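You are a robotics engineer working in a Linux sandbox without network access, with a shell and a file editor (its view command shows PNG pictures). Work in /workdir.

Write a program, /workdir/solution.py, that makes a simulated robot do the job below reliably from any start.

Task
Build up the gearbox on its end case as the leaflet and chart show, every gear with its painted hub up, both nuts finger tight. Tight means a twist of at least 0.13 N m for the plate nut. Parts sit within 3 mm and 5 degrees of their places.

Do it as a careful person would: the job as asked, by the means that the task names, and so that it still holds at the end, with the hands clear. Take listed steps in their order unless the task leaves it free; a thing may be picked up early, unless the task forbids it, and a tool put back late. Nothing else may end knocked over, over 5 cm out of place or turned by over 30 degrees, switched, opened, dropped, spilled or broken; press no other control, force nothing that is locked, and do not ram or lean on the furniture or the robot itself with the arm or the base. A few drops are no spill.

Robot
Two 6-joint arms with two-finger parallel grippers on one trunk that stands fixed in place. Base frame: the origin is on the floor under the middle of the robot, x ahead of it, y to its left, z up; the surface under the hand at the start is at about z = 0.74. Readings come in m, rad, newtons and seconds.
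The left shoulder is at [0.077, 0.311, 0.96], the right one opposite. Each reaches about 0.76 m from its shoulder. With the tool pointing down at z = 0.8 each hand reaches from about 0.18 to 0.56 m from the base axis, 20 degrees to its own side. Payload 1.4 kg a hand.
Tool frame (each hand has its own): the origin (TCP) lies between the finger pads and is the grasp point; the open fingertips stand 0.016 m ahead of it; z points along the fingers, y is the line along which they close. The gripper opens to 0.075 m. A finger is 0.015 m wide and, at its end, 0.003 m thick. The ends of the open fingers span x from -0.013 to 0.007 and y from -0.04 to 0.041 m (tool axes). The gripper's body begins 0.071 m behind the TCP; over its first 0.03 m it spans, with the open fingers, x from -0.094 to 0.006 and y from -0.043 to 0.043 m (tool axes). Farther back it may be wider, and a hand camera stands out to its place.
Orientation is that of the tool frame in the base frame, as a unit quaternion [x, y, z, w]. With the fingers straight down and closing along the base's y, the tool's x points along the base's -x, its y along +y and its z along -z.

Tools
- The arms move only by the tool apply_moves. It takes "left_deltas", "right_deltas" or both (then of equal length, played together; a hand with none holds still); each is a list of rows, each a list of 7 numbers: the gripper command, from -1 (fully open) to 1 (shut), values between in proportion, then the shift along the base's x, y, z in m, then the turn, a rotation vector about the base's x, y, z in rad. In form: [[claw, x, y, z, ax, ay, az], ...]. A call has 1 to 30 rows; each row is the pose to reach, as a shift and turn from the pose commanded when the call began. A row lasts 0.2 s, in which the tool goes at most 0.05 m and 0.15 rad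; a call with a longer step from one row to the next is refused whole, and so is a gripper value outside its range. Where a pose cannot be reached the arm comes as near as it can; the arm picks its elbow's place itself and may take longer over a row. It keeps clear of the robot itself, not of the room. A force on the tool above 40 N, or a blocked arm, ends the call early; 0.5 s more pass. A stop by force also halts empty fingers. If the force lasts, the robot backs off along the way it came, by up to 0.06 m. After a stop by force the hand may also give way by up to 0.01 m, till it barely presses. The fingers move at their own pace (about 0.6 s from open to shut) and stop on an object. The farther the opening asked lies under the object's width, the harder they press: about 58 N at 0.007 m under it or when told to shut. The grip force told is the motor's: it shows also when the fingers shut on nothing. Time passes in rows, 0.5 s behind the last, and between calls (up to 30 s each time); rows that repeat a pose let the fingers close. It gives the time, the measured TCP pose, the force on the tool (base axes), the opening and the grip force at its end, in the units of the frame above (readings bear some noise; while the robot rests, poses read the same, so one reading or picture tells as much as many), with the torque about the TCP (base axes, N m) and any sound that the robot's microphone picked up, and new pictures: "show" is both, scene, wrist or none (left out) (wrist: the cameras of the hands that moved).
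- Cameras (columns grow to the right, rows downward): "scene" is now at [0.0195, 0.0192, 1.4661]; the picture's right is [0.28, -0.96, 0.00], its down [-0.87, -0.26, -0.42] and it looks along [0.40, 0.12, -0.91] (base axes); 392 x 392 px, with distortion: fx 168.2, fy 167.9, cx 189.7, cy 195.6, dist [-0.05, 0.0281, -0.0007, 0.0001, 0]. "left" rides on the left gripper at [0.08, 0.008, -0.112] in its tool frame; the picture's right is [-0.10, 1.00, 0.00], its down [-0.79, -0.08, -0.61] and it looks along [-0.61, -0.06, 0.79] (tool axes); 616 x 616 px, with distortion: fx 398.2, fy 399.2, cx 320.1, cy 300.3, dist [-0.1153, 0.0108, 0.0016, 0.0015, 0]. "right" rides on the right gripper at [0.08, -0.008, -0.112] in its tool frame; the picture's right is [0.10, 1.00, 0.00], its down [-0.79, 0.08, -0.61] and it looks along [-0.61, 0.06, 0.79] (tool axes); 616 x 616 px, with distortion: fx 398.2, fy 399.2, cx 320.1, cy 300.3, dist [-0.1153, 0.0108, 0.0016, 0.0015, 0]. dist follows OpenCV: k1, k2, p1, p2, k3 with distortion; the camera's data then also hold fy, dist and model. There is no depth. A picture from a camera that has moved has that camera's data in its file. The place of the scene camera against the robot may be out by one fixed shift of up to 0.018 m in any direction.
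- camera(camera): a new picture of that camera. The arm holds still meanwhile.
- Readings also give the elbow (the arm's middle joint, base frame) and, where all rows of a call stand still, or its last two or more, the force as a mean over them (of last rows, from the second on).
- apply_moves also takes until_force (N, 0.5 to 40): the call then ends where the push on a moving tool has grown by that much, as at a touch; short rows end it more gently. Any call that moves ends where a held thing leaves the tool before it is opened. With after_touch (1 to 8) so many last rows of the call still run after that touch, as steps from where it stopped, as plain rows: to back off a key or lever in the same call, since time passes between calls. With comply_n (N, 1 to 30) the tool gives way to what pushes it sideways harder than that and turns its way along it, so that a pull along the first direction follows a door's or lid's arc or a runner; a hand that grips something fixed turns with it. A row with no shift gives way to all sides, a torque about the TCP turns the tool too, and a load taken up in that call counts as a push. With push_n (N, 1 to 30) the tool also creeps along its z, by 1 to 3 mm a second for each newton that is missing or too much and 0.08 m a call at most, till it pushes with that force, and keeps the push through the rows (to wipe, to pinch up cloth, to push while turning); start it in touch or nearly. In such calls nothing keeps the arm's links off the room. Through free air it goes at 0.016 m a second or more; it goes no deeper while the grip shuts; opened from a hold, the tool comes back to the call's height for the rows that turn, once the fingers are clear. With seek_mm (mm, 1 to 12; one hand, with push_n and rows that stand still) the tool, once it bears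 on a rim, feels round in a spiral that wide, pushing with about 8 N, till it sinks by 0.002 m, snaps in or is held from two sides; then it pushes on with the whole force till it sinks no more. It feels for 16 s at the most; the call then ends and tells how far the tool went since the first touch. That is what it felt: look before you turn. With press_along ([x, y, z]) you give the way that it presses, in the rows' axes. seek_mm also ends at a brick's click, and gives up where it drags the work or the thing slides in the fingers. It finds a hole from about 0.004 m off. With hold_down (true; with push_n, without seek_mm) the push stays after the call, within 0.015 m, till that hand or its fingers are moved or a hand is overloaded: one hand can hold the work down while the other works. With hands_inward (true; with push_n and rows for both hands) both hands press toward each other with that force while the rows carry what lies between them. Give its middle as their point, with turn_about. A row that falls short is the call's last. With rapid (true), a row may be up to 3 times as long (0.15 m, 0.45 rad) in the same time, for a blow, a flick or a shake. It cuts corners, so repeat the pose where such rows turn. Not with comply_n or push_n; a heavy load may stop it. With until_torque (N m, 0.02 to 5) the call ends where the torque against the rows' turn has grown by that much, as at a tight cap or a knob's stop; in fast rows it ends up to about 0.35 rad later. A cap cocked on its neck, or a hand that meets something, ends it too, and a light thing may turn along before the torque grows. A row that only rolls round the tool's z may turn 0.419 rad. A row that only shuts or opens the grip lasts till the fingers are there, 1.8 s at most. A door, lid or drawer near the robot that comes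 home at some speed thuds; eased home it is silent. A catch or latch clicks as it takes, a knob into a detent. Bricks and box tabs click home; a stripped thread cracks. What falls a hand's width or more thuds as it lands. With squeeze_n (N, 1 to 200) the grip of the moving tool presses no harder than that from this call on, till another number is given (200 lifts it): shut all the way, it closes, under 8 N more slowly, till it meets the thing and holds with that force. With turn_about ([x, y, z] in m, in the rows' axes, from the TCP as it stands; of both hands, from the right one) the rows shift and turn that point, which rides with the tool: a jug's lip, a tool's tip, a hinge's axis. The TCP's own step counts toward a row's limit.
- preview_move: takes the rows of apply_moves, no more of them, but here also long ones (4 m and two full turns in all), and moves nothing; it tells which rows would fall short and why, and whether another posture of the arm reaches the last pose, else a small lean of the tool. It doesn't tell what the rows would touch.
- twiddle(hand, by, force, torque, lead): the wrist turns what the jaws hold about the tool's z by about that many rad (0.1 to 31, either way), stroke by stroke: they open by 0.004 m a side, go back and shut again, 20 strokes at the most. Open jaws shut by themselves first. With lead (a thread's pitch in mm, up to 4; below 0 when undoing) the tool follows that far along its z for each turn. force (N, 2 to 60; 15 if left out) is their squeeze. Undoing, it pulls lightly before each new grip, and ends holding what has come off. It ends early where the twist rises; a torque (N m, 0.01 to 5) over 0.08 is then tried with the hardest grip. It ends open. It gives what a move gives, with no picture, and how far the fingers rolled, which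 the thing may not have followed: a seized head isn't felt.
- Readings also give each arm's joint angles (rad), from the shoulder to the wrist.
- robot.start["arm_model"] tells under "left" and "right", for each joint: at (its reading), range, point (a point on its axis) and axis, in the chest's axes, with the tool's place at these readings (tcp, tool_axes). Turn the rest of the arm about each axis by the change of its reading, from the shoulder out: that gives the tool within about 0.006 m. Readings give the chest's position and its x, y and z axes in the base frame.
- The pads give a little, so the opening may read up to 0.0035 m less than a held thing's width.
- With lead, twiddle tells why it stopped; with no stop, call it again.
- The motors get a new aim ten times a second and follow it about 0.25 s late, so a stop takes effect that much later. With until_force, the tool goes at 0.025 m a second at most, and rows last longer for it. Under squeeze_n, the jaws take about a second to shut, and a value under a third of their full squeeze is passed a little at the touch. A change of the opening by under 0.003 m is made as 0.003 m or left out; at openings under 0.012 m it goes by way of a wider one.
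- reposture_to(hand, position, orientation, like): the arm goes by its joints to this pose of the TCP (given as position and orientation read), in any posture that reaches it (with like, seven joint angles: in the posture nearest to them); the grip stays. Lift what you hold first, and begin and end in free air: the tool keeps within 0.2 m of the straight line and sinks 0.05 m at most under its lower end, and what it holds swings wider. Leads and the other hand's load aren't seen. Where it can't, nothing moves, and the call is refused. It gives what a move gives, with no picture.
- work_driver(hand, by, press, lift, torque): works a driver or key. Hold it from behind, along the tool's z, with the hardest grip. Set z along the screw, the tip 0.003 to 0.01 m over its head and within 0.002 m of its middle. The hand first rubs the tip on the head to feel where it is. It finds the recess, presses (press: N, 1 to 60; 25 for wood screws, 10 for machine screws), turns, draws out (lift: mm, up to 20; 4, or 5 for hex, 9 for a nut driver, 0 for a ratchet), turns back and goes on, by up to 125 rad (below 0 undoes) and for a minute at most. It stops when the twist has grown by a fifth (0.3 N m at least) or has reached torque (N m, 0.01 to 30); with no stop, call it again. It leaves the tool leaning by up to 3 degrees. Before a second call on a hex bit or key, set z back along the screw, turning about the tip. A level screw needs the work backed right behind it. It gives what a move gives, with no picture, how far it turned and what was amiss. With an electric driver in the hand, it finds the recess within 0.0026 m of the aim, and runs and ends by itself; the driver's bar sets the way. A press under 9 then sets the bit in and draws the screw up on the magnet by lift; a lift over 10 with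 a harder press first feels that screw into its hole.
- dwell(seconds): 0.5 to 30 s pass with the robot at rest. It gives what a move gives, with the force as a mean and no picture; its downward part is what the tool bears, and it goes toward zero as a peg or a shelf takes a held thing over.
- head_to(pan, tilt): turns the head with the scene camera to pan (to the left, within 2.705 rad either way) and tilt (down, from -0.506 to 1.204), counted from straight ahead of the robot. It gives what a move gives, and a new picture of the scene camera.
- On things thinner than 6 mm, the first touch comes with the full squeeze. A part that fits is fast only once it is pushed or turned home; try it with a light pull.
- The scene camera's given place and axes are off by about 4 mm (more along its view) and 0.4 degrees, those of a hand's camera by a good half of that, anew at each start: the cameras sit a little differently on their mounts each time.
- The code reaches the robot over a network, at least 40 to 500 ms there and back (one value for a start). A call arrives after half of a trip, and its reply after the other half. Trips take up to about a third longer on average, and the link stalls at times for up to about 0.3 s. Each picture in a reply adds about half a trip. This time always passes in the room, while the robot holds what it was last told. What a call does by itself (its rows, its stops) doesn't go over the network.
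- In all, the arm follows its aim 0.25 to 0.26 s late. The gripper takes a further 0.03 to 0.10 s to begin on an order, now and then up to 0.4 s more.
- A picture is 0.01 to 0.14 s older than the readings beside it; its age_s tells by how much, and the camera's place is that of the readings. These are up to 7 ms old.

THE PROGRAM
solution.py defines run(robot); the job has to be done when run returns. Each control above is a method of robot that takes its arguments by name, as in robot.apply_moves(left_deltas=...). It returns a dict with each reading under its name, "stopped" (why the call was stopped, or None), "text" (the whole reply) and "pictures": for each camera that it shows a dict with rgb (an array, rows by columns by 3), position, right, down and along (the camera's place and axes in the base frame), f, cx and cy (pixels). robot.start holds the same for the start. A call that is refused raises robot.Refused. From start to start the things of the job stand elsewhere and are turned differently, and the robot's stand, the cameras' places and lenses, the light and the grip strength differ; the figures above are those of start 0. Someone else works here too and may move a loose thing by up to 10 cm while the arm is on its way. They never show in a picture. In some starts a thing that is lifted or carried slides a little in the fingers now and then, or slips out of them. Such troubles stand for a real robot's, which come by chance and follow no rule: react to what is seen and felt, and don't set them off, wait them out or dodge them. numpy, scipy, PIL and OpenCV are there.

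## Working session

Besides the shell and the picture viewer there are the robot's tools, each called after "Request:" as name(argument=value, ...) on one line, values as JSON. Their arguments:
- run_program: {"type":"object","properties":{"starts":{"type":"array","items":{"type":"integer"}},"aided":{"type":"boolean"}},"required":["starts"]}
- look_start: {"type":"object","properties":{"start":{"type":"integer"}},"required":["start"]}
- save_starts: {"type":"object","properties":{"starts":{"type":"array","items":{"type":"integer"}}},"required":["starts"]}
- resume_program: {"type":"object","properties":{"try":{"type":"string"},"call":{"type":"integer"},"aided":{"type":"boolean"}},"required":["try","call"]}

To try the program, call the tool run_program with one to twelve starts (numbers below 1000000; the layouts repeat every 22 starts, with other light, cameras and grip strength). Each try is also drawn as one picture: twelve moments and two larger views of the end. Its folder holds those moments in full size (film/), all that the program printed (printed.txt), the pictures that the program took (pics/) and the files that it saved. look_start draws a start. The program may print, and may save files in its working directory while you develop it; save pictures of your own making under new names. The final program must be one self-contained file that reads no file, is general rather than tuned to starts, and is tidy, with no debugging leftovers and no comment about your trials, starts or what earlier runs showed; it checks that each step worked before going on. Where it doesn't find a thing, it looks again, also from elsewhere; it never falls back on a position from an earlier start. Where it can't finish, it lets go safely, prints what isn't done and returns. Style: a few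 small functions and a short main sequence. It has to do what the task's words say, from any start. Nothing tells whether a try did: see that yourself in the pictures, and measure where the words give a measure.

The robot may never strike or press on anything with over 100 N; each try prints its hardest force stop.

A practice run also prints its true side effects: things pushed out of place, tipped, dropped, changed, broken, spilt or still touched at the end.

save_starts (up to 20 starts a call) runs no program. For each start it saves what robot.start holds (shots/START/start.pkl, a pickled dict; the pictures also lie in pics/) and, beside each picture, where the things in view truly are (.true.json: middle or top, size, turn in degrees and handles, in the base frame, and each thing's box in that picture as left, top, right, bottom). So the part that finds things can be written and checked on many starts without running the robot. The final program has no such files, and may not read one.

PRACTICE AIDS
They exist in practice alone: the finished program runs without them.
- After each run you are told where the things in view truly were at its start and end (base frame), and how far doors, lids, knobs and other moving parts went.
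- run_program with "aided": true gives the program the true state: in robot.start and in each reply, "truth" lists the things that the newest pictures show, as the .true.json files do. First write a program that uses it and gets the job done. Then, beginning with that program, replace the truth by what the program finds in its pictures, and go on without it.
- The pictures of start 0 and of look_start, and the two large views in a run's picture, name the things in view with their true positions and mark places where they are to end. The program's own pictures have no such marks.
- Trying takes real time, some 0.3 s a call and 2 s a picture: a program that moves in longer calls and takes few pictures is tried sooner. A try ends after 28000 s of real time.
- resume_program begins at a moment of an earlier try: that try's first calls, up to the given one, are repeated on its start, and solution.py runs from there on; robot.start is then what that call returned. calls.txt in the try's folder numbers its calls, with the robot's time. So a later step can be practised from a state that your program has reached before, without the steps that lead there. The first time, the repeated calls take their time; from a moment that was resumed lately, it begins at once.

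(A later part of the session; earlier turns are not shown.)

```bash
cd /workdir && ls && wc -l src/*.py && cat dev/mk.sh && cat dev/e6.py && cat dev/fin.py
```

```text
dev
pics
runs
shots
solution.py
src
src_032
src_035
src_038
src_042
src_049
src_050
src_052
src_058
src_062
src_064
start0
  147 src/a_base.py
   66 src/b_model.py
  261 src/c_view.py
  411 src/d_find.py
  161 src/e_arm.py
  152 src/f_plan.py
  172 src/g_bench.py
  262 src/h_work.py
  317 src/i_build.py
 1949 total
#!/bin/bash
# mk.sh experiment.py
cd /workdir; cat src/*.py dev/hook.py "$@" > solution.py; python -c "import ast;ast.parse(open('solution.py').read())"
def run(robot):
    robot=_R[0]=Spy(robot)
    if 'STATE' in globals():
        arms,bench=undump(STATE); bench.__dict__.setdefault('nuts',[])
    else:
        arms=[Arm(robot,h) for h in LOOKS]
        bench=survey(arms); keep_map(bench)
    try:
        for kind,post in ORDER[len(bench.built):globals().get('UPTO',20)]:
            keep('state',arms,bench)
            fit(arms,bench,kind,post)
        for nut in bench.nuts: retighten(arms,bench,*nut)
    except Stuck as e: note('STUCK',e)
    except Exception: note(traceback.format_exc())
    keep('state',arms,bench)
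    withdraw(arms,bench)
    print('built',len(bench.built),'t',_R[0].t)
import glob,re,ast,sys
parts=[open(f).read().rstrip('\n') for f in sorted(glob.glob('/workdir/src/*.py'))]
s='\n\n\n'.join(parts)+'\n'
s=s.replace('note(f"Trying','print(f"Trying')
s=''.join(l for l in s.splitlines(True) if not re.match(r'\s*(note|keep)\(',l))
assert not re.search(r'\b(note|keep)\(',s); ast.parse(s)
out=sys.argv[1] if len(sys.argv)>1 else '/workdir/solution.py'
open(out,'w').write(s); print(s.count('\n'),'lines, longest',max(map(len,s.split('\n'))))
```

```bash
cd /workdir && cat src/h_work.py src/i_build.py
```

```text
# ---------------------------------------------------------------- taking parts and standing them down

HOVER, STROKE = 14 * MM, np.radians(120)


def travel(arm, bench, pose, look=True):
    """Takes the hand over everything to a pose, and there a picture."""
    if arm.adrift:
        arm.rise_to(0.96)
        arm.reposture(arm.aim)
    room, aims = route(arm, pose, bench.obstacles())
    note('  room %.0f' % (room * 1e3))
    if room < 0:
        raise Trouble(f"the {arm.hand} arm has no free way")
    done = arm.play(aims + aims[-1:], look)
    check_grip(arm)
    if not done:
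        raise Trouble(f"the {arm.hand} arm was stopped on its way")
    if look:
        orient(arm, bench)


def slipped(arm):
    return arm.held and arm.opening < thickness(arm.held.kind, arm.held.pose) - 7 * MM


def check_grip(arm):
    if slipped(arm):
        kind, arm.held = arm.held.kind, None
        raise Trouble(f"the {kind.name} slipped out")


def park(arms, bench, but=None):
    """Takes the arms to their resting places."""
    for arm in arms:
        rest = look_pose(*LOOKS[arm.hand][-1])
        if arm is not but:
            if length(arm.tool()[0] - rest[0]) > 0.04:
                travel(arm, bench, rest, look=False)
            arm.adrift = True


def orient(arm, bench):
    """Places the arm's newest picture on the map."""
    view, clear = arm.view, arm.view.clear.copy()
    bench.hide_case(view)
    if arm.held:
        view.hide(arm.held.balls(view.tool())[:, :3])
    locate(view, bench.grains)
    view.clear = clear


def lengthwise(pose):
    return tuple(bearing_of(pose[1][:, 0]) + np.array([0, np.pi]))


def loose_site(bench, part, room=3 * MM):
    """Where a part lies; a lying nut is taken across its axis unless there is no room to spare."""
    fixed = part.kind in CROSSWISE or part.kind is LYING[NUT] and room > 0
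    return Site(part.pose[0], bench.obstacles(part), 12 * MM, lengthwise(part.pose) if fixed else (), room=room)


def post_site(bench, kind, post, room=3 * MM):
    seat = bench.seat(post)
    site = Site(bench.at(post, seat), bench.obstacles(), 10 * MM, rise=post.top + HOVER - seat, room=room)
    if kind is PLATE:
        return replace(site, spare=6 * MM, yaws=lengthwise(bench.case), falls=(13.5 * MM,))
    if kind is NUT:
        return replace(site, spare=16 * MM, swing=STROKE / 2)
    return replace(site, falls=tuple(np.arange(4 * MM, np.clip(post.top - seat - 10 * MM, 5 * MM, 55 * MM), 8 * MM)))


def put_grips(arms, bench, kind, post):
    """The ways to hold a part on its post; if possible only those in which the hand's camera sees it well."""
    site = post_site(bench, kind, post)
    return grips(arms, kind, site, leans=LEANS[3:8]) or grips(arms, kind, site)


def through_grips(bench, part, puts):
    """Grips on a loose part whose hold also serves for one of the grips `puts`, each with the cost of both."""
    site = loose_site(bench, part)
    takes = [(best_grip(put.arm, part.kind, put.inner, site), put) for put in puts]
    return [take._replace(cost=take.cost + put.cost) for take, put in takes if take.cost < np.inf]


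def plain_grips(arms, bench, part):
    """Grips on a loose part; on a fallen one they cost the less, the nearer to upright they can roll it."""
    for take in grips(arms, part.kind, loose_site(bench, part)):
        held = Part(part.kind, carried(inverted(holding(take.inner, part.pose[0], take.yaw)), part.pose))
        yield take._replace(cost=take.cost + 12 * (1 - rolled(held)[0])) if part.down else take


def choices(arms, bench, kind, puts):
    """Ways to take a part of a kind, the handiest first: the grip, the part, and whether the hold serves to mount it."""
    leans = np.radians(np.arange(-20, 58, 1.5))
    tiers = ((lambda part: [] if part.kind.proper else through_grips(bench, part, puts), True),
             (lambda part: plain_grips(arms, bench, part), False),
             (lambda part: grips(arms, part.kind, loose_site(bench, part, -5 * MM), makeshift, leans), False))
    for takes, direct in tiers:
        ways = [(take, part, direct) for part in bench.parts if part.sort() is kind for take in takes(part)]
        yield from sorted(ways, key=lambda way: way[0].cost)


def guesses(part):
    """Where to begin looking for a part's outline: a nut may lie on any face, and the long plate's height matters."""
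    if part.kind is NUT:
        return [part] + [Part(kind, (part.pose[0], rot_z(yaw))) for kind, yaw in tumbles(NUT, 30)]
    return [Part(part.kind, raised(part.pose, z * MM)) for z in ((0, -4, 4, 8) if part.kind is PLATE else (0,))]


def level_moves(reach, degrees=(0,)):
    return spread(*[np.arange(-reach, reach + 1) * MM] * 2, [0], [0], [0], np.radians(degrees))


def white_gear(view, position, doubt):
    """The white gear as it lies near a place, judged by its colours and edges, and how sure that is."""
    finds = []
    for score, kind, pose in sorted(white_gear_lies(view, position), key=lambda lie: (lie[1] is LYING[WHITE], -lie[0]))[:14]:
        exact, share = Part(kind, pose).measure(view, pose, level_moves(6), doubt)
        finds.append((Part(kind, exact if share > 0.6 else pose, bool(kind.proper)), score + 0.3 * share))
    return max(finds, key=lambda find: find[1])


def size_up(view, part):
    """A loose part as a close picture shows it, or None."""
    best, doubt = (0.45, None), [3 * MM, 3 * MM, 1.5 * MM] + [0.01 * (part.kind is PLATE)] * 2 + [0.05]
    if part.kind is WHITE:
        part, score = white_gear(view, part.pose[0], doubt)
        note('   lie %.2f' % score, part.kind.name, part.pose[0] * 1e3, np.degrees(bearing_of(part.pose[1][:, 0])))
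        if part.down:
            return part if score > 0.55 else None
    if part.down:
        pose, share = part.measure(view, part.pose, np.zeros((1, 6)), np.divide(doubt, 3))
        return replace(part, pose=pose) if share > 0.5 else part
    for guess in guesses(part):
        most, step = (12, 6) if guess.kind is LYING[NUT] else {NUT: (27, 6), PLATE: (3, 1)}.get(guess.sort(), (0, 1))
        level = level_moves(16, np.arange(-most, most + 1, step))
        moves = level if guess.kind.proper else np.r_[level, level @ block_diag(view.pose[1], np.eye(3)).T]
        pose, share = guess.measure(view, guess.pose, moves, doubt)
        if share > max(best[0], 0.5 if guess.kind.proper else 0):
            best = share, Part(guess.kind, pose, bool(guess.kind.proper))
    note('   see %.2f' % best[0], best[1] and best[1].kind.name, best[1] and difference(best[1].pose, part.pose) * 1e3)
    return best[1]


def look_closely(bench, part, grip):
    """A loose part as it is seen from over a grip."""
    try:
        travel(grip.arm, bench, raised(holding(grip.inner, part.pose[0], grip.yaw), 40 * MM))
        keep('see', grip.arm.view, part)
        seen = size_up(grip.arm.view, part)
        if not seen or seen.down and bench.crowded(seen, but=part):
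            raise Trouble(f"the {part.kind.name} is not where it seemed to be")
        return seen
    except Trouble:
        bench.forget(part)
        raise


def inspect(bench, part, grip):
    """Measures a loose part from close by; gives the grip that fits it as it lies, or None if that needs a new plan."""
    for _ in range(3):
        seen = look_closely(bench, part, grip)
        fell, moved = seen.down != part.down, length((seen.pose[0] - part.pose[0])[:2]) > 7 * MM
        part.kind, part.pose, part.down = seen.kind, seen.pose, seen.down
        yaw = part.squared(grip.yaw)
        fits = best_grip(grip.arm, part.kind, grip.inner, replace(loose_site(bench, part, 0), yaws=(yaw,))).cost < np.inf
        if part.sort() is not NUT or fits and abs(yaw - grip.yaw) < 0.55:
            grip = grip._replace(yaw=yaw)
        if fell or moved and not fits:
            break
        if not moved:
            return grip
    return None


def grasp(arm, low, width, push):
    """Lands round a part and shuts the jaws; if they catch on what lies under its neck, once more a little higher."""
    for _ in range(4):
        arm.land(low, push)
        note('   landed', difference(arm.tool(), low) * 1e3)
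        if abs(arm.tool()[0][2] - low[0][2] - 0.3 * MM) < 2.5 * MM:
            break
    arm.grip(0, squeeze_n=100)
    if arm.opening > width + 4 * MM:
        arm.grip(width + 12 * MM)
        arm.glide(raised(low, 3 * MM), 1 * MM)
        arm.grip(0)
    note('   down', difference(arm.tool(), low) * 1e3, 'width %.1f' % (arm.opening * 1e3), arm.reply[arm.hand + '_force'])
    return arm.tool()[0][2] - low[0][2]


def pick(bench, part, grip):
    """Takes a loose part, after a close look at it; True if the hold is as it was meant to be."""
    arm, kind, width = grip.arm, part.kind, thickness(part.kind, grip.inner)
    arm.gap = min(width + (9 if kind is YELLOW else 12) * MM, FULL_OPENING)
    grip = inspect(bench, part, grip)
    if not grip:
        return False
    high = grasp(arm, holding(grip.inner, part.pose[0], grip.yaw), width, 0.4 if part.sort() is NUT else 1)
    bench.parts.remove(part)
    miss = abs(arm.opening - width + 1 * MM)
    if miss > (7 if kind.proper or kind is NUT else 3) * MM or high > 9 * MM:
        if part.sort() in LYING and arm.opening > 5 * MM:
            bench.parts.append(Part(part.sort(), standing(part.pose[0])))
        arm.grip(width + 12 * MM)
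        raise Trouble(f"the {kind.name} was not gripped well")
    position, R = carried(inverted(arm.tool()), part.pose if kind.proper else (part.pose[0], rot_z(part.squared(grip.yaw))))
    arm.held = Part(kind, (position * [1, 0, 1], R))
    return -5 * MM < high < 4 * MM and miss < 3 * MM


def resting_place(arm, bench, kind, inner, puts):
    """The tool's pose that stands a part on a free place from which one of the grips `puts` can fetch it."""
    ways, handy = [], [0.38, 0.15 * (puts[0].arm if puts else arm).side, BENCH]
    for pose in sorted(bench.free_places(kind), key=lambda pose: length(pose[0] - handy)):
        leave = best_grip(arm, kind, inner, loose_site(bench, Part(kind, pose), (-8 if lean_of(inner) > 0.88 else 3) * MM))
        if leave.cost < np.inf:
            fetch = min((take.cost for take in through_grips(bench, Part(kind, pose), puts[:4])), default=99)
            ways.append((leave.cost + fetch, holding(inner, pose[0], leave.yaw)))
            if sum(way[0] < 99 for way in ways) == 8 or len(ways) == 40:
                break
    if not ways:
        raise Trouble(f"there is no place for the {kind.name}")
    return min(ways, key=lambda way: way[0])[1]


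def stand_down(arm, bench, puts=()):
    """Stands the held part on the bench; one that had fallen over is rolled so that it settles on its next face."""
    kind, inner, after = arm.held.kind, arm.held.pose, arm.held.kind
    if kind.proper and (kind.proper in LYING or rolled(arm.held)[0] > 0.3):
        inner, after = rolled(arm.held)[1], kind.proper
    low = resting_place(arm, bench, after, inner, puts)
    note('   stand', after.name, low[0] * 1e3, np.degrees([lean_of(inner), bearing_of(carried(low, inner)[1][:, 0])]))
    travel(arm, bench, raised(low, 25 * MM), look=False)
    arm.settle(low, 12 * MM)
    arm.lower(low[0][2], 1)
    position, R = carried(arm.tool(), inner)
    bench.parts.append(Part(after, standing(position, bearing_of(R[:, 0]))))
    arm.held = None
    arm.grip(arm.opening + 13 * MM)
    arm.glide(raised(low, 30 * MM))


def look_again(arms, bench, near):
    """Looks for what is missing: first round a place, then all over the bench."""
    sights = sorted(zip(bench.grains, [(arm, look) for arm in arms for look in LOOKS[arm.hand]]),
                    key=lambda sight: length(sight[0].view.pose[0] - near) + 1 - sight[0].view.sees(near[None])[0])
    views = []
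    for batch, least in ((sights[:2], 0.35), (sights[2:5], 0.25), (sights[5:], 0.08)):
        if not bench.missing():
            return
        for _, (arm, look) in sorted(batch, key=lambda sight: sight[1][0].side):
            park(arms, bench, but=arm)
            arm.gap = FULL_OPENING
            travel(arm, bench, look_pose(*look))
            bench.hide_case(arm.view)
            views.append(arm.view)
        keep('look', views, bench)
        bench.search(views, least, fallen=True)


# ---------------------------------------------------------------- putting parts in their places

PAD = np.array([2, 0, 11]) * MM
STEPS = np.arange(-6, 6.1, 0.6) * MM
LEAD, SNUG, NUT_GAP = 0.5 * MM, 0.2, 2 * NUT.neck + 16 * MM


def check_hold(arm):
    """Measures in the newest picture how the part now lies in the fingers: it may have sunk, or swung between the pads."""
    check_grip(arm)
    view, tool = arm.view, arm.view.tool()
    pose = carried(tool, arm.held.pose)
    sinks, swings = spread(np.arange(-8, 10, 0.5) * MM, np.linspace(-0.4, 0.15, 23)).T
    turns = np.outer(swings, tool[1][:, 1])
    slips = np.c_[np.outer(sinks, view.pose[1][:, 1]) + np.cross(turns, pose[0] - placed(tool, PAD)), turns]
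    pose, share = arm.held.measure(view, pose, slips, [1.2 * MM] * 3 + [0.02] * 3)
    note('   held %.2f' % share, difference(carried(inverted(tool), pose), arm.held.pose) * 1e3)
    if share > 0.45:
        arm.held.pose = carried(inverted(tool), pose)
    view.hide(arm.held.balls(tool)[:, :3])


def check_case(view, bench):
    """The case's pose as this picture has it."""
    shifts = spread(STEPS, STEPS, STEPS[2::4], [0], [0], [0]) @ block_diag(view.pose[1], np.eye(3)).T
    covered, capped = bench.seat(RIGHT), bench.seat(MIDDLE) > MIDDLE.foot
    case, share = measure(view, lambda eye: case_outline(eye, covered, capped), bench.case, shifts, [1.5 * MM] * 3 + [0.002] * 3)
    note('   case %.2f' % share, difference(case, bench.case) * 1e3)
    return case if share > 0.3 else bench.case


@dataclass
class Course:
    """How a part in some hold is brought down a post."""
    grip: Grip
    case: tuple
    post: Post

    def at(self, height, turned=0.0):
        """The tool's pose with the part at that height."""
        return holding(self.grip.inner, placed(self.case, [self.post.x, self.post.y, height]), self.grip.yaw + turned)

    def path(self, height, sink, turned=0.0, stir=0.0, count=29):
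        """Poses that sink from a height and turn clockwise; stirring feels for the fit."""
        steps = np.linspace(0, 1, count)
        offs = stir * np.sin(np.pi * steps) * np.array([np.cos(6 * np.pi * steps), np.sin(6 * np.pi * steps), 0 * steps])
        return [(position + off, R) for step, off in zip(steps, offs.T)
                for position, R in [self.at(height - sink * step, -turned * step)]]


def hover(arm, bench, post):
    """Holds the part upright over a post and measures both."""
    kind = arm.held.kind
    site = post_site(bench, kind, post, 1 * MM)
    for _ in range(4):
        grip = best_grip(arm, kind, arm.held.pose, site)
        if grip.cost == np.inf:
            break
        yaw = grip.yaw + site.swing
        over = holding(grip.inner, bench.at(post, post.top + HOVER), yaw)
        if arm.adrift or length(difference(over, arm.tool()) * [1, 1, 0.3, 0.1, 0.1, 0.1]) > 0.02:
            travel(arm, bench, over, look=False)
        arm.settle(over, look=True)
        keep('over', arm.view, arm.held, bench.case, bench.seat(LEFT))
        check_hold(arm)
        if length(difference(arm.held.pose, grip.inner)[3:]) < 0.08:
            return Course(grip._replace(inner=arm.held.pose, yaw=yaw), check_case(arm.view, bench), post)
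    raise Trouble(f"the {kind.name} cannot be brought to its place in this hold")


def lower_onto(arm, bench, post):
    """Lowers the held part till it has gone on a post; where it catches at the mouth, it is stirred gently."""
    for _ in range(4):
        course = hover(arm, bench, post)
        top = course.at(post.top)
        if arm.poise(top, 9 * MM, 1.2 * MM) and arm.lower(top[0][2] - 7 * MM, 1.5) and arm.tool()[0][2] > top[0][2] - 8 * MM:
            note('   at', difference(arm.tool(), top) * 1e3)
            arm.follow(course.path(post.top - 4 * MM, 6 * MM, stir=3 * MM), push=1)
        off = difference(arm.tool(), top)
        note('   on', off * 1e3, arm.reply[arm.hand + '_force'])
        check_grip(arm)
        if off[2] < -7 * MM and length(off[:2]) < 6 * MM:
            return course
        arm.glide(course.at(post.top + HOVER), 8 * MM)
    raise Trouble(f"the {arm.held.kind.name} did not go on")


def enter(arm, bench, post):
    """Gets the held part onto a post. If it slips out near there, a look tells whether it has dropped on by itself."""
    kind = arm.held.kind
    course = Course(best_grip(arm, kind, arm.held.pose, post_site(bench, kind, post, 1 * MM)), bench.case, post)
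    try:
        return lower_onto(arm, bench, post)
    except Trouble:
        if arm.held or length((arm.tool()[0] - bench.at(post))[:2]) > 60 * MM:
            raise
    travel(arm, bench, course.at(post.top + 2 * HOVER), look=False)
    arm.gap = 2 * kind.neck + 6 * MM
    arm.settle(course.at(post.top + 2 * HOVER), look=True)
    course.case = check_case(arm.view, bench)
    high, share = sticking(arm.view, course.case, kind, post, bench.seat(post))
    if high < -5 * MM or share < (0.3 if kind is WHITE else 0.5):
        raise Trouble(f"the {kind.name} slipped out")
    return course


def sticking(view, case, kind, post, seat):
    """How far over its seat a part on a post is seen to stick, and the share of its outline that shows there."""
    part = Part(kind, carried(case, ([post.x, post.y, seat], np.eye(3))))
    keep('after', view, [part], case)
    view.hide(placed(case, np.vstack([arc(post.x, post.y, z, post.radius)[:, :3] for z in (seat + kind.height, post.top + 0.01)])))
    lifts = spread([0], [0], np.arange(-10, 60, 0.5) * MM, [0], [0], [0])
    if kind is PLATE:
        lifts = spread([0], [0], np.arange(-3, 22, 0.5) * MM, np.linspace(-0.08, 0.08, 17), np.linspace(-0.08, 0.08, 9), [0])
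    pose, share = part.measure(view, part.pose, lifts, [1 * MM] * 3 + [0] * 3)
    note('   seat %.2f' % share, difference(pose, part.pose) * 1e3)
    return (placed(pose, part.hull()) - placed(part.pose, part.hull()))[:, 2].max(), share


def thread(arm, bench, post):
    """Puts the held part on its shaft, takes it as far down as the hand can follow, and lets it slide home."""
    kind, seat, course = arm.held.kind, bench.seat(post), enter(arm, bench, post)
    for push in (0.5, 2.5, 5.5):
        arm.glide(course.at(seat + course.grip.fall), 6 * MM, push=push)
        note('   low', difference(arm.tool(), course.at(seat + course.grip.fall)) * 1e3, arm.reply[arm.hand + '_force'])
        if push > 1:
            arm.glide(arm.tool())
        arm.held = None
        arm.grip(2 * kind.neck + 10 * MM, look=True)
        high, share = sticking(arm.view, course.case, kind, post, seat)
        if high < 4 * MM or share < 0.6:
            bench.add(kind, post)
            return arm.glide(course.at(post.top + HOVER), 18 * MM)
        arm.glide(course.at(seat + max(high, course.grip.fall) + 3 * MM), 6 * MM)
        arm.grip(0)
    raise Stuck(f"the {kind.name} does not go down to its seat")


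def press(arm, pose, push):
    """Comes down on a spot with the shut fingertips, presses, eases off and rises."""
    arm.glide(raised(pose, 28 * MM))
    for share in (0, 0.4, 1, 0.4):
        arm.glide(pose, 4 * MM, push=push * share)
        note('   press', difference(arm.tool(), pose) * 1e3, arm.reply[arm.hand + '_force'])
    arm.glide(raised(pose, 28 * MM), 8 * MM)


def plate_height(course, bench):
    """How far the plate's highest corner is seen to stand over its seat; NaN if the plate does not show."""
    arm, post = course.grip.arm, course.post
    arm.glide(course.at(post.top + HOVER), 9 * MM, look=True)
    high, share = sticking(arm.view, check_case(arm.view, bench), PLATE, post, post.foot)
    return high if share > 0.35 else np.nan


def cap(arm, bench, post):
    """Lays the held plate over studs and bearings and presses it down; if it binds, the nuts draw it the last bit."""
    part, course = arm.held, enter(arm, bench, post)
    arm.glide(course.at(post.foot + 8 * MM), 3 * MM, push=2)
    arm.glide(arm.tool())
    low, arm.held = arm.tool(), None
    arm.grip(2 * PLATE.neck + 6 * MM)
    if plate_height(course, bench) > 17 * MM:
        arm.glide(low, 6 * MM)
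        arm.grip(0)
        arm.held = part
        raise Trouble("the plate lies on top of a stud")
    arm.grip(0)
    for push, allowed in ((4, 3 * MM), (8, 3 * MM), (12, 5 * MM), (15, 6 * MM), (15, 7.5 * MM)):
        for y in (68 * MM, -68 * MM, 0):
            press(arm, replace(course, post=post._replace(y=y)).at(post.foot + 7.5 * MM), push)
        if plate_height(course, bench) < allowed:
            return bench.add(PLATE, post)
    raise Stuck("the plate does not go down to its seat")


def start_nut(arm, bench, post):
    """Turns the held nut onto its stud, till a light pull shows that the thread has taken."""
    for _ in range(6):
        course = hover(arm, bench, post)
        top = course.at(post.top)
        arm.poise(top, 8 * MM, 1 * MM)
        arm.lower(top[0][2] - 2 * MM, 0.5)
        arm.follow(course.path(post.top - 1 * MM, LEAD, STROKE, stir=2.5 * MM), push=1)
        low = arm.tool()[0][2]
        arm.glide(course.at(post.top + 13 * MM, -STROKE), 3 * MM)
        check_grip(arm)
        note('   pull %.1f' % ((arm.tool()[0][2] - low) * 1e3))
        if arm.tool()[0][2] - low < 6.5 * MM:
            arm.glide(course.at(post.top - 1.5 * MM, -STROKE), 3 * MM)
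            return course
    raise Trouble("the nut did not take its thread")


def stands_fast(arm, stroke):
    """Turns the nut step by step; True once it is so tight that it prises the softly shut jaws apart, or off itself."""
    least, twist = arm.opening, 0.0
    for step in zip(stroke, stroke[1:]):
        arm.follow(step)
        note('    step %.1f' % (arm.opening * 1e3), arm.reply[arm.hand + '_ft_torque'][2], '%.1f' % np.degrees(turn_between(arm.tool()[1], step[1][1])[2]))
        least, twist = min(least, arm.opening), max(twist, arm.reply[arm.hand + "_ft_torque"][2])
        if arm.opening < NUT.neck:
            return twist > 1.25 * SNUG
        if arm.opening > least + 0.6 * MM:
            return True
    return False


def run_down(course, height):
    """Turns a nut down from a height, stroke by stroke, and gives the height at which it is tight.
    The soft grip cannot overtighten it."""
    arm, foot = course.grip.arm, course.post.foot
    for _ in range(45):
        wary = height < foot + 3 * LEAD or "torque" in (arm.reply["stopped"] or "")
        stroke = course.path(max(height, foot), LEAD, STROKE, count=17)
        arm.grip(NUT_GAP)
        if arm.adrift:
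            arm.reposture(arm.aim_for(arm.tool()))
        arm.follow(stroke[::-1])
        arm.grip(0, squeeze_n=30)
        note('   stroke %.1f' % (height * 1e3), 'width %.1f' % (arm.opening * 1e3), difference(arm.tool(), stroke[0]) * 1e3)
        if arm.opening < 2 * NUT.neck - 4 * MM:
            arm.grip(NUT_GAP)
            raise Trouble("the nut came off its stud")
        if arm.opening > 2 * NUT.neck + 3 * MM:
            height = max(height, foot) + 3 * LEAD
        elif not wary:
            arm.follow(stroke, until_torque=SNUG)
        elif stands_fast(arm, stroke):
            note('   tight', 'width %.1f' % (arm.opening * 1e3), arm.reply[arm.hand + '_ft_torque'], np.degrees(turn_between(arm.tool()[1], stroke[0][1])))
            arm.grip(NUT_GAP)
            arm.glide(raised(arm.tool(), 30 * MM), 8 * MM)
            return height
        height -= LEAD
    raise Stuck("a nut does not come tight")


def screw(arm, bench, post):
    """Screws the held nut on its stud."""
    course = start_nut(arm, bench, post)
    course.grip, arm.held = course.grip._replace(inner=in_hand(NUT, lean_of(course.grip.inner))), None
    bench.nuts.append((course, run_down(course, post.top - 1.5 * MM)))
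    bench.add(NUT, post)


def retighten(arms, bench, course, height):
    """Tries a nut again till it turns no farther, since the plate may have settled under it."""
    arm = course.grip.arm
    for _ in range(5):
        with suppress(Trouble):
            park(arms, bench, but=arm)
            arm.gap = NUT_GAP
            travel(arm, bench, course.at(course.post.top + HOVER, -STROKE), look=False)
            arm.glide(course.at(height + 1 * MM, -STROKE), 6 * MM)
            before, height = height, run_down(course, height)
            if before <= height < course.post.foot + 2.7 * MM:
                return
    raise Stuck("a nut is not known to be tight with the plate on its seat")


def fit(arms, bench, kind, post):
    """Fetches a part and mounts it. After a mishap it is stood down or looked for, and taken in another way."""
    puts, arm, mishaps = put_grips(arms, bench, kind, post), arms[0], 0
    for _ in range(30 if puts else 0):
        try:
            if arm.held:
                stand_down(arm, bench, puts)
            look_again(arms, bench, np.r_[arm.tool()[0][:2], BENCH])
            ways = list(islice(choices(arms, bench, kind, puts), 1 + mishaps // 2 * 2))
            if not ways:
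                bench.forget(*[part for part in bench.parts if part.sort() is kind])
                continue
            (take, part, direct), arm = ways[-1], ways[-1][0].arm
            note('  >', kind.name, arm.hand, direct, 'cost %.1f' % take.cost, np.degrees([lean_of(take.inner), take.yaw]), part.pose[0][:2] * 1e3)
            park(arms, bench, but=arm)
            if pick(bench, part, take) and direct:
                return {PLATE: cap, NUT: screw}.get(kind, thread)(arm, bench, post)
            if arm.held:
                mishaps = 0
        except Trouble as trouble:
            note(f"Trying again: {trouble}")
            mishaps += 1
    raise Stuck(f"the {kind.name} cannot be brought to its place")


def withdraw(arms, bench):
    """Stands down what is held, lets go and takes the hands clear."""
    for arm, _ in product(arms, range(3)):
        with suppress(Trouble):
            if arm.held and arm.tool()[0][2] > BENCH + 35 * MM:
                stand_down(arm, bench)
            arm.held = None
            if arm.gap == 0:
                arm.grip(arm.opening + 10 * MM)
            park([arm], bench)


# ---------------------------------------------------------------- the job

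ORDER = [(YELLOW, SHORT), (RED, RIGHT), (WHITE, LEFT), (HUB, RIGHT), (SLEEVE, LEFT), (ORANGE, RIGHT), (YELLOW, LEFT),
         (SLEEVE, RIGHT), (SLEEVE, LEFT), (BLUE, RIGHT), (GREEN, LEFT), (HUB, RIGHT), (SLEEVE, LEFT), (GREEN, RIGHT),
         (BLUE, LEFT), (BEARING, RIGHT), (BEARING, LEFT), (PLATE, MIDDLE), (NUT, STUDS[0]), (NUT, STUDS[1])]


def run(robot):
    arms, bench = [Arm(robot, hand) for hand in LOOKS], None
    try:
        bench = survey(arms)
        for kind, post in ORDER:
            fit(arms, bench, kind, post)
        for nut in bench.nuts:
            retighten(arms, bench, *nut)
        print("The gearbox is built and both nuts are tight.")
    except Stuck as why:
        print(f"Stopped: {why}. Not fitted:", ", ".join(kind.name for kind, _ in ORDER[len(bench.built) if bench else 0:]))
    if bench:
        withdraw(arms, bench)
```

```bash
cd /workdir && rm -rf src_070 && cp -r src src_070 && dev/mk.sh dev/e6.py && wc -l solution.py && ls runs | tail -5
```

```text
2014 solution.py
064_start118
064_start119
065_start114
066_start107
067_start107
```

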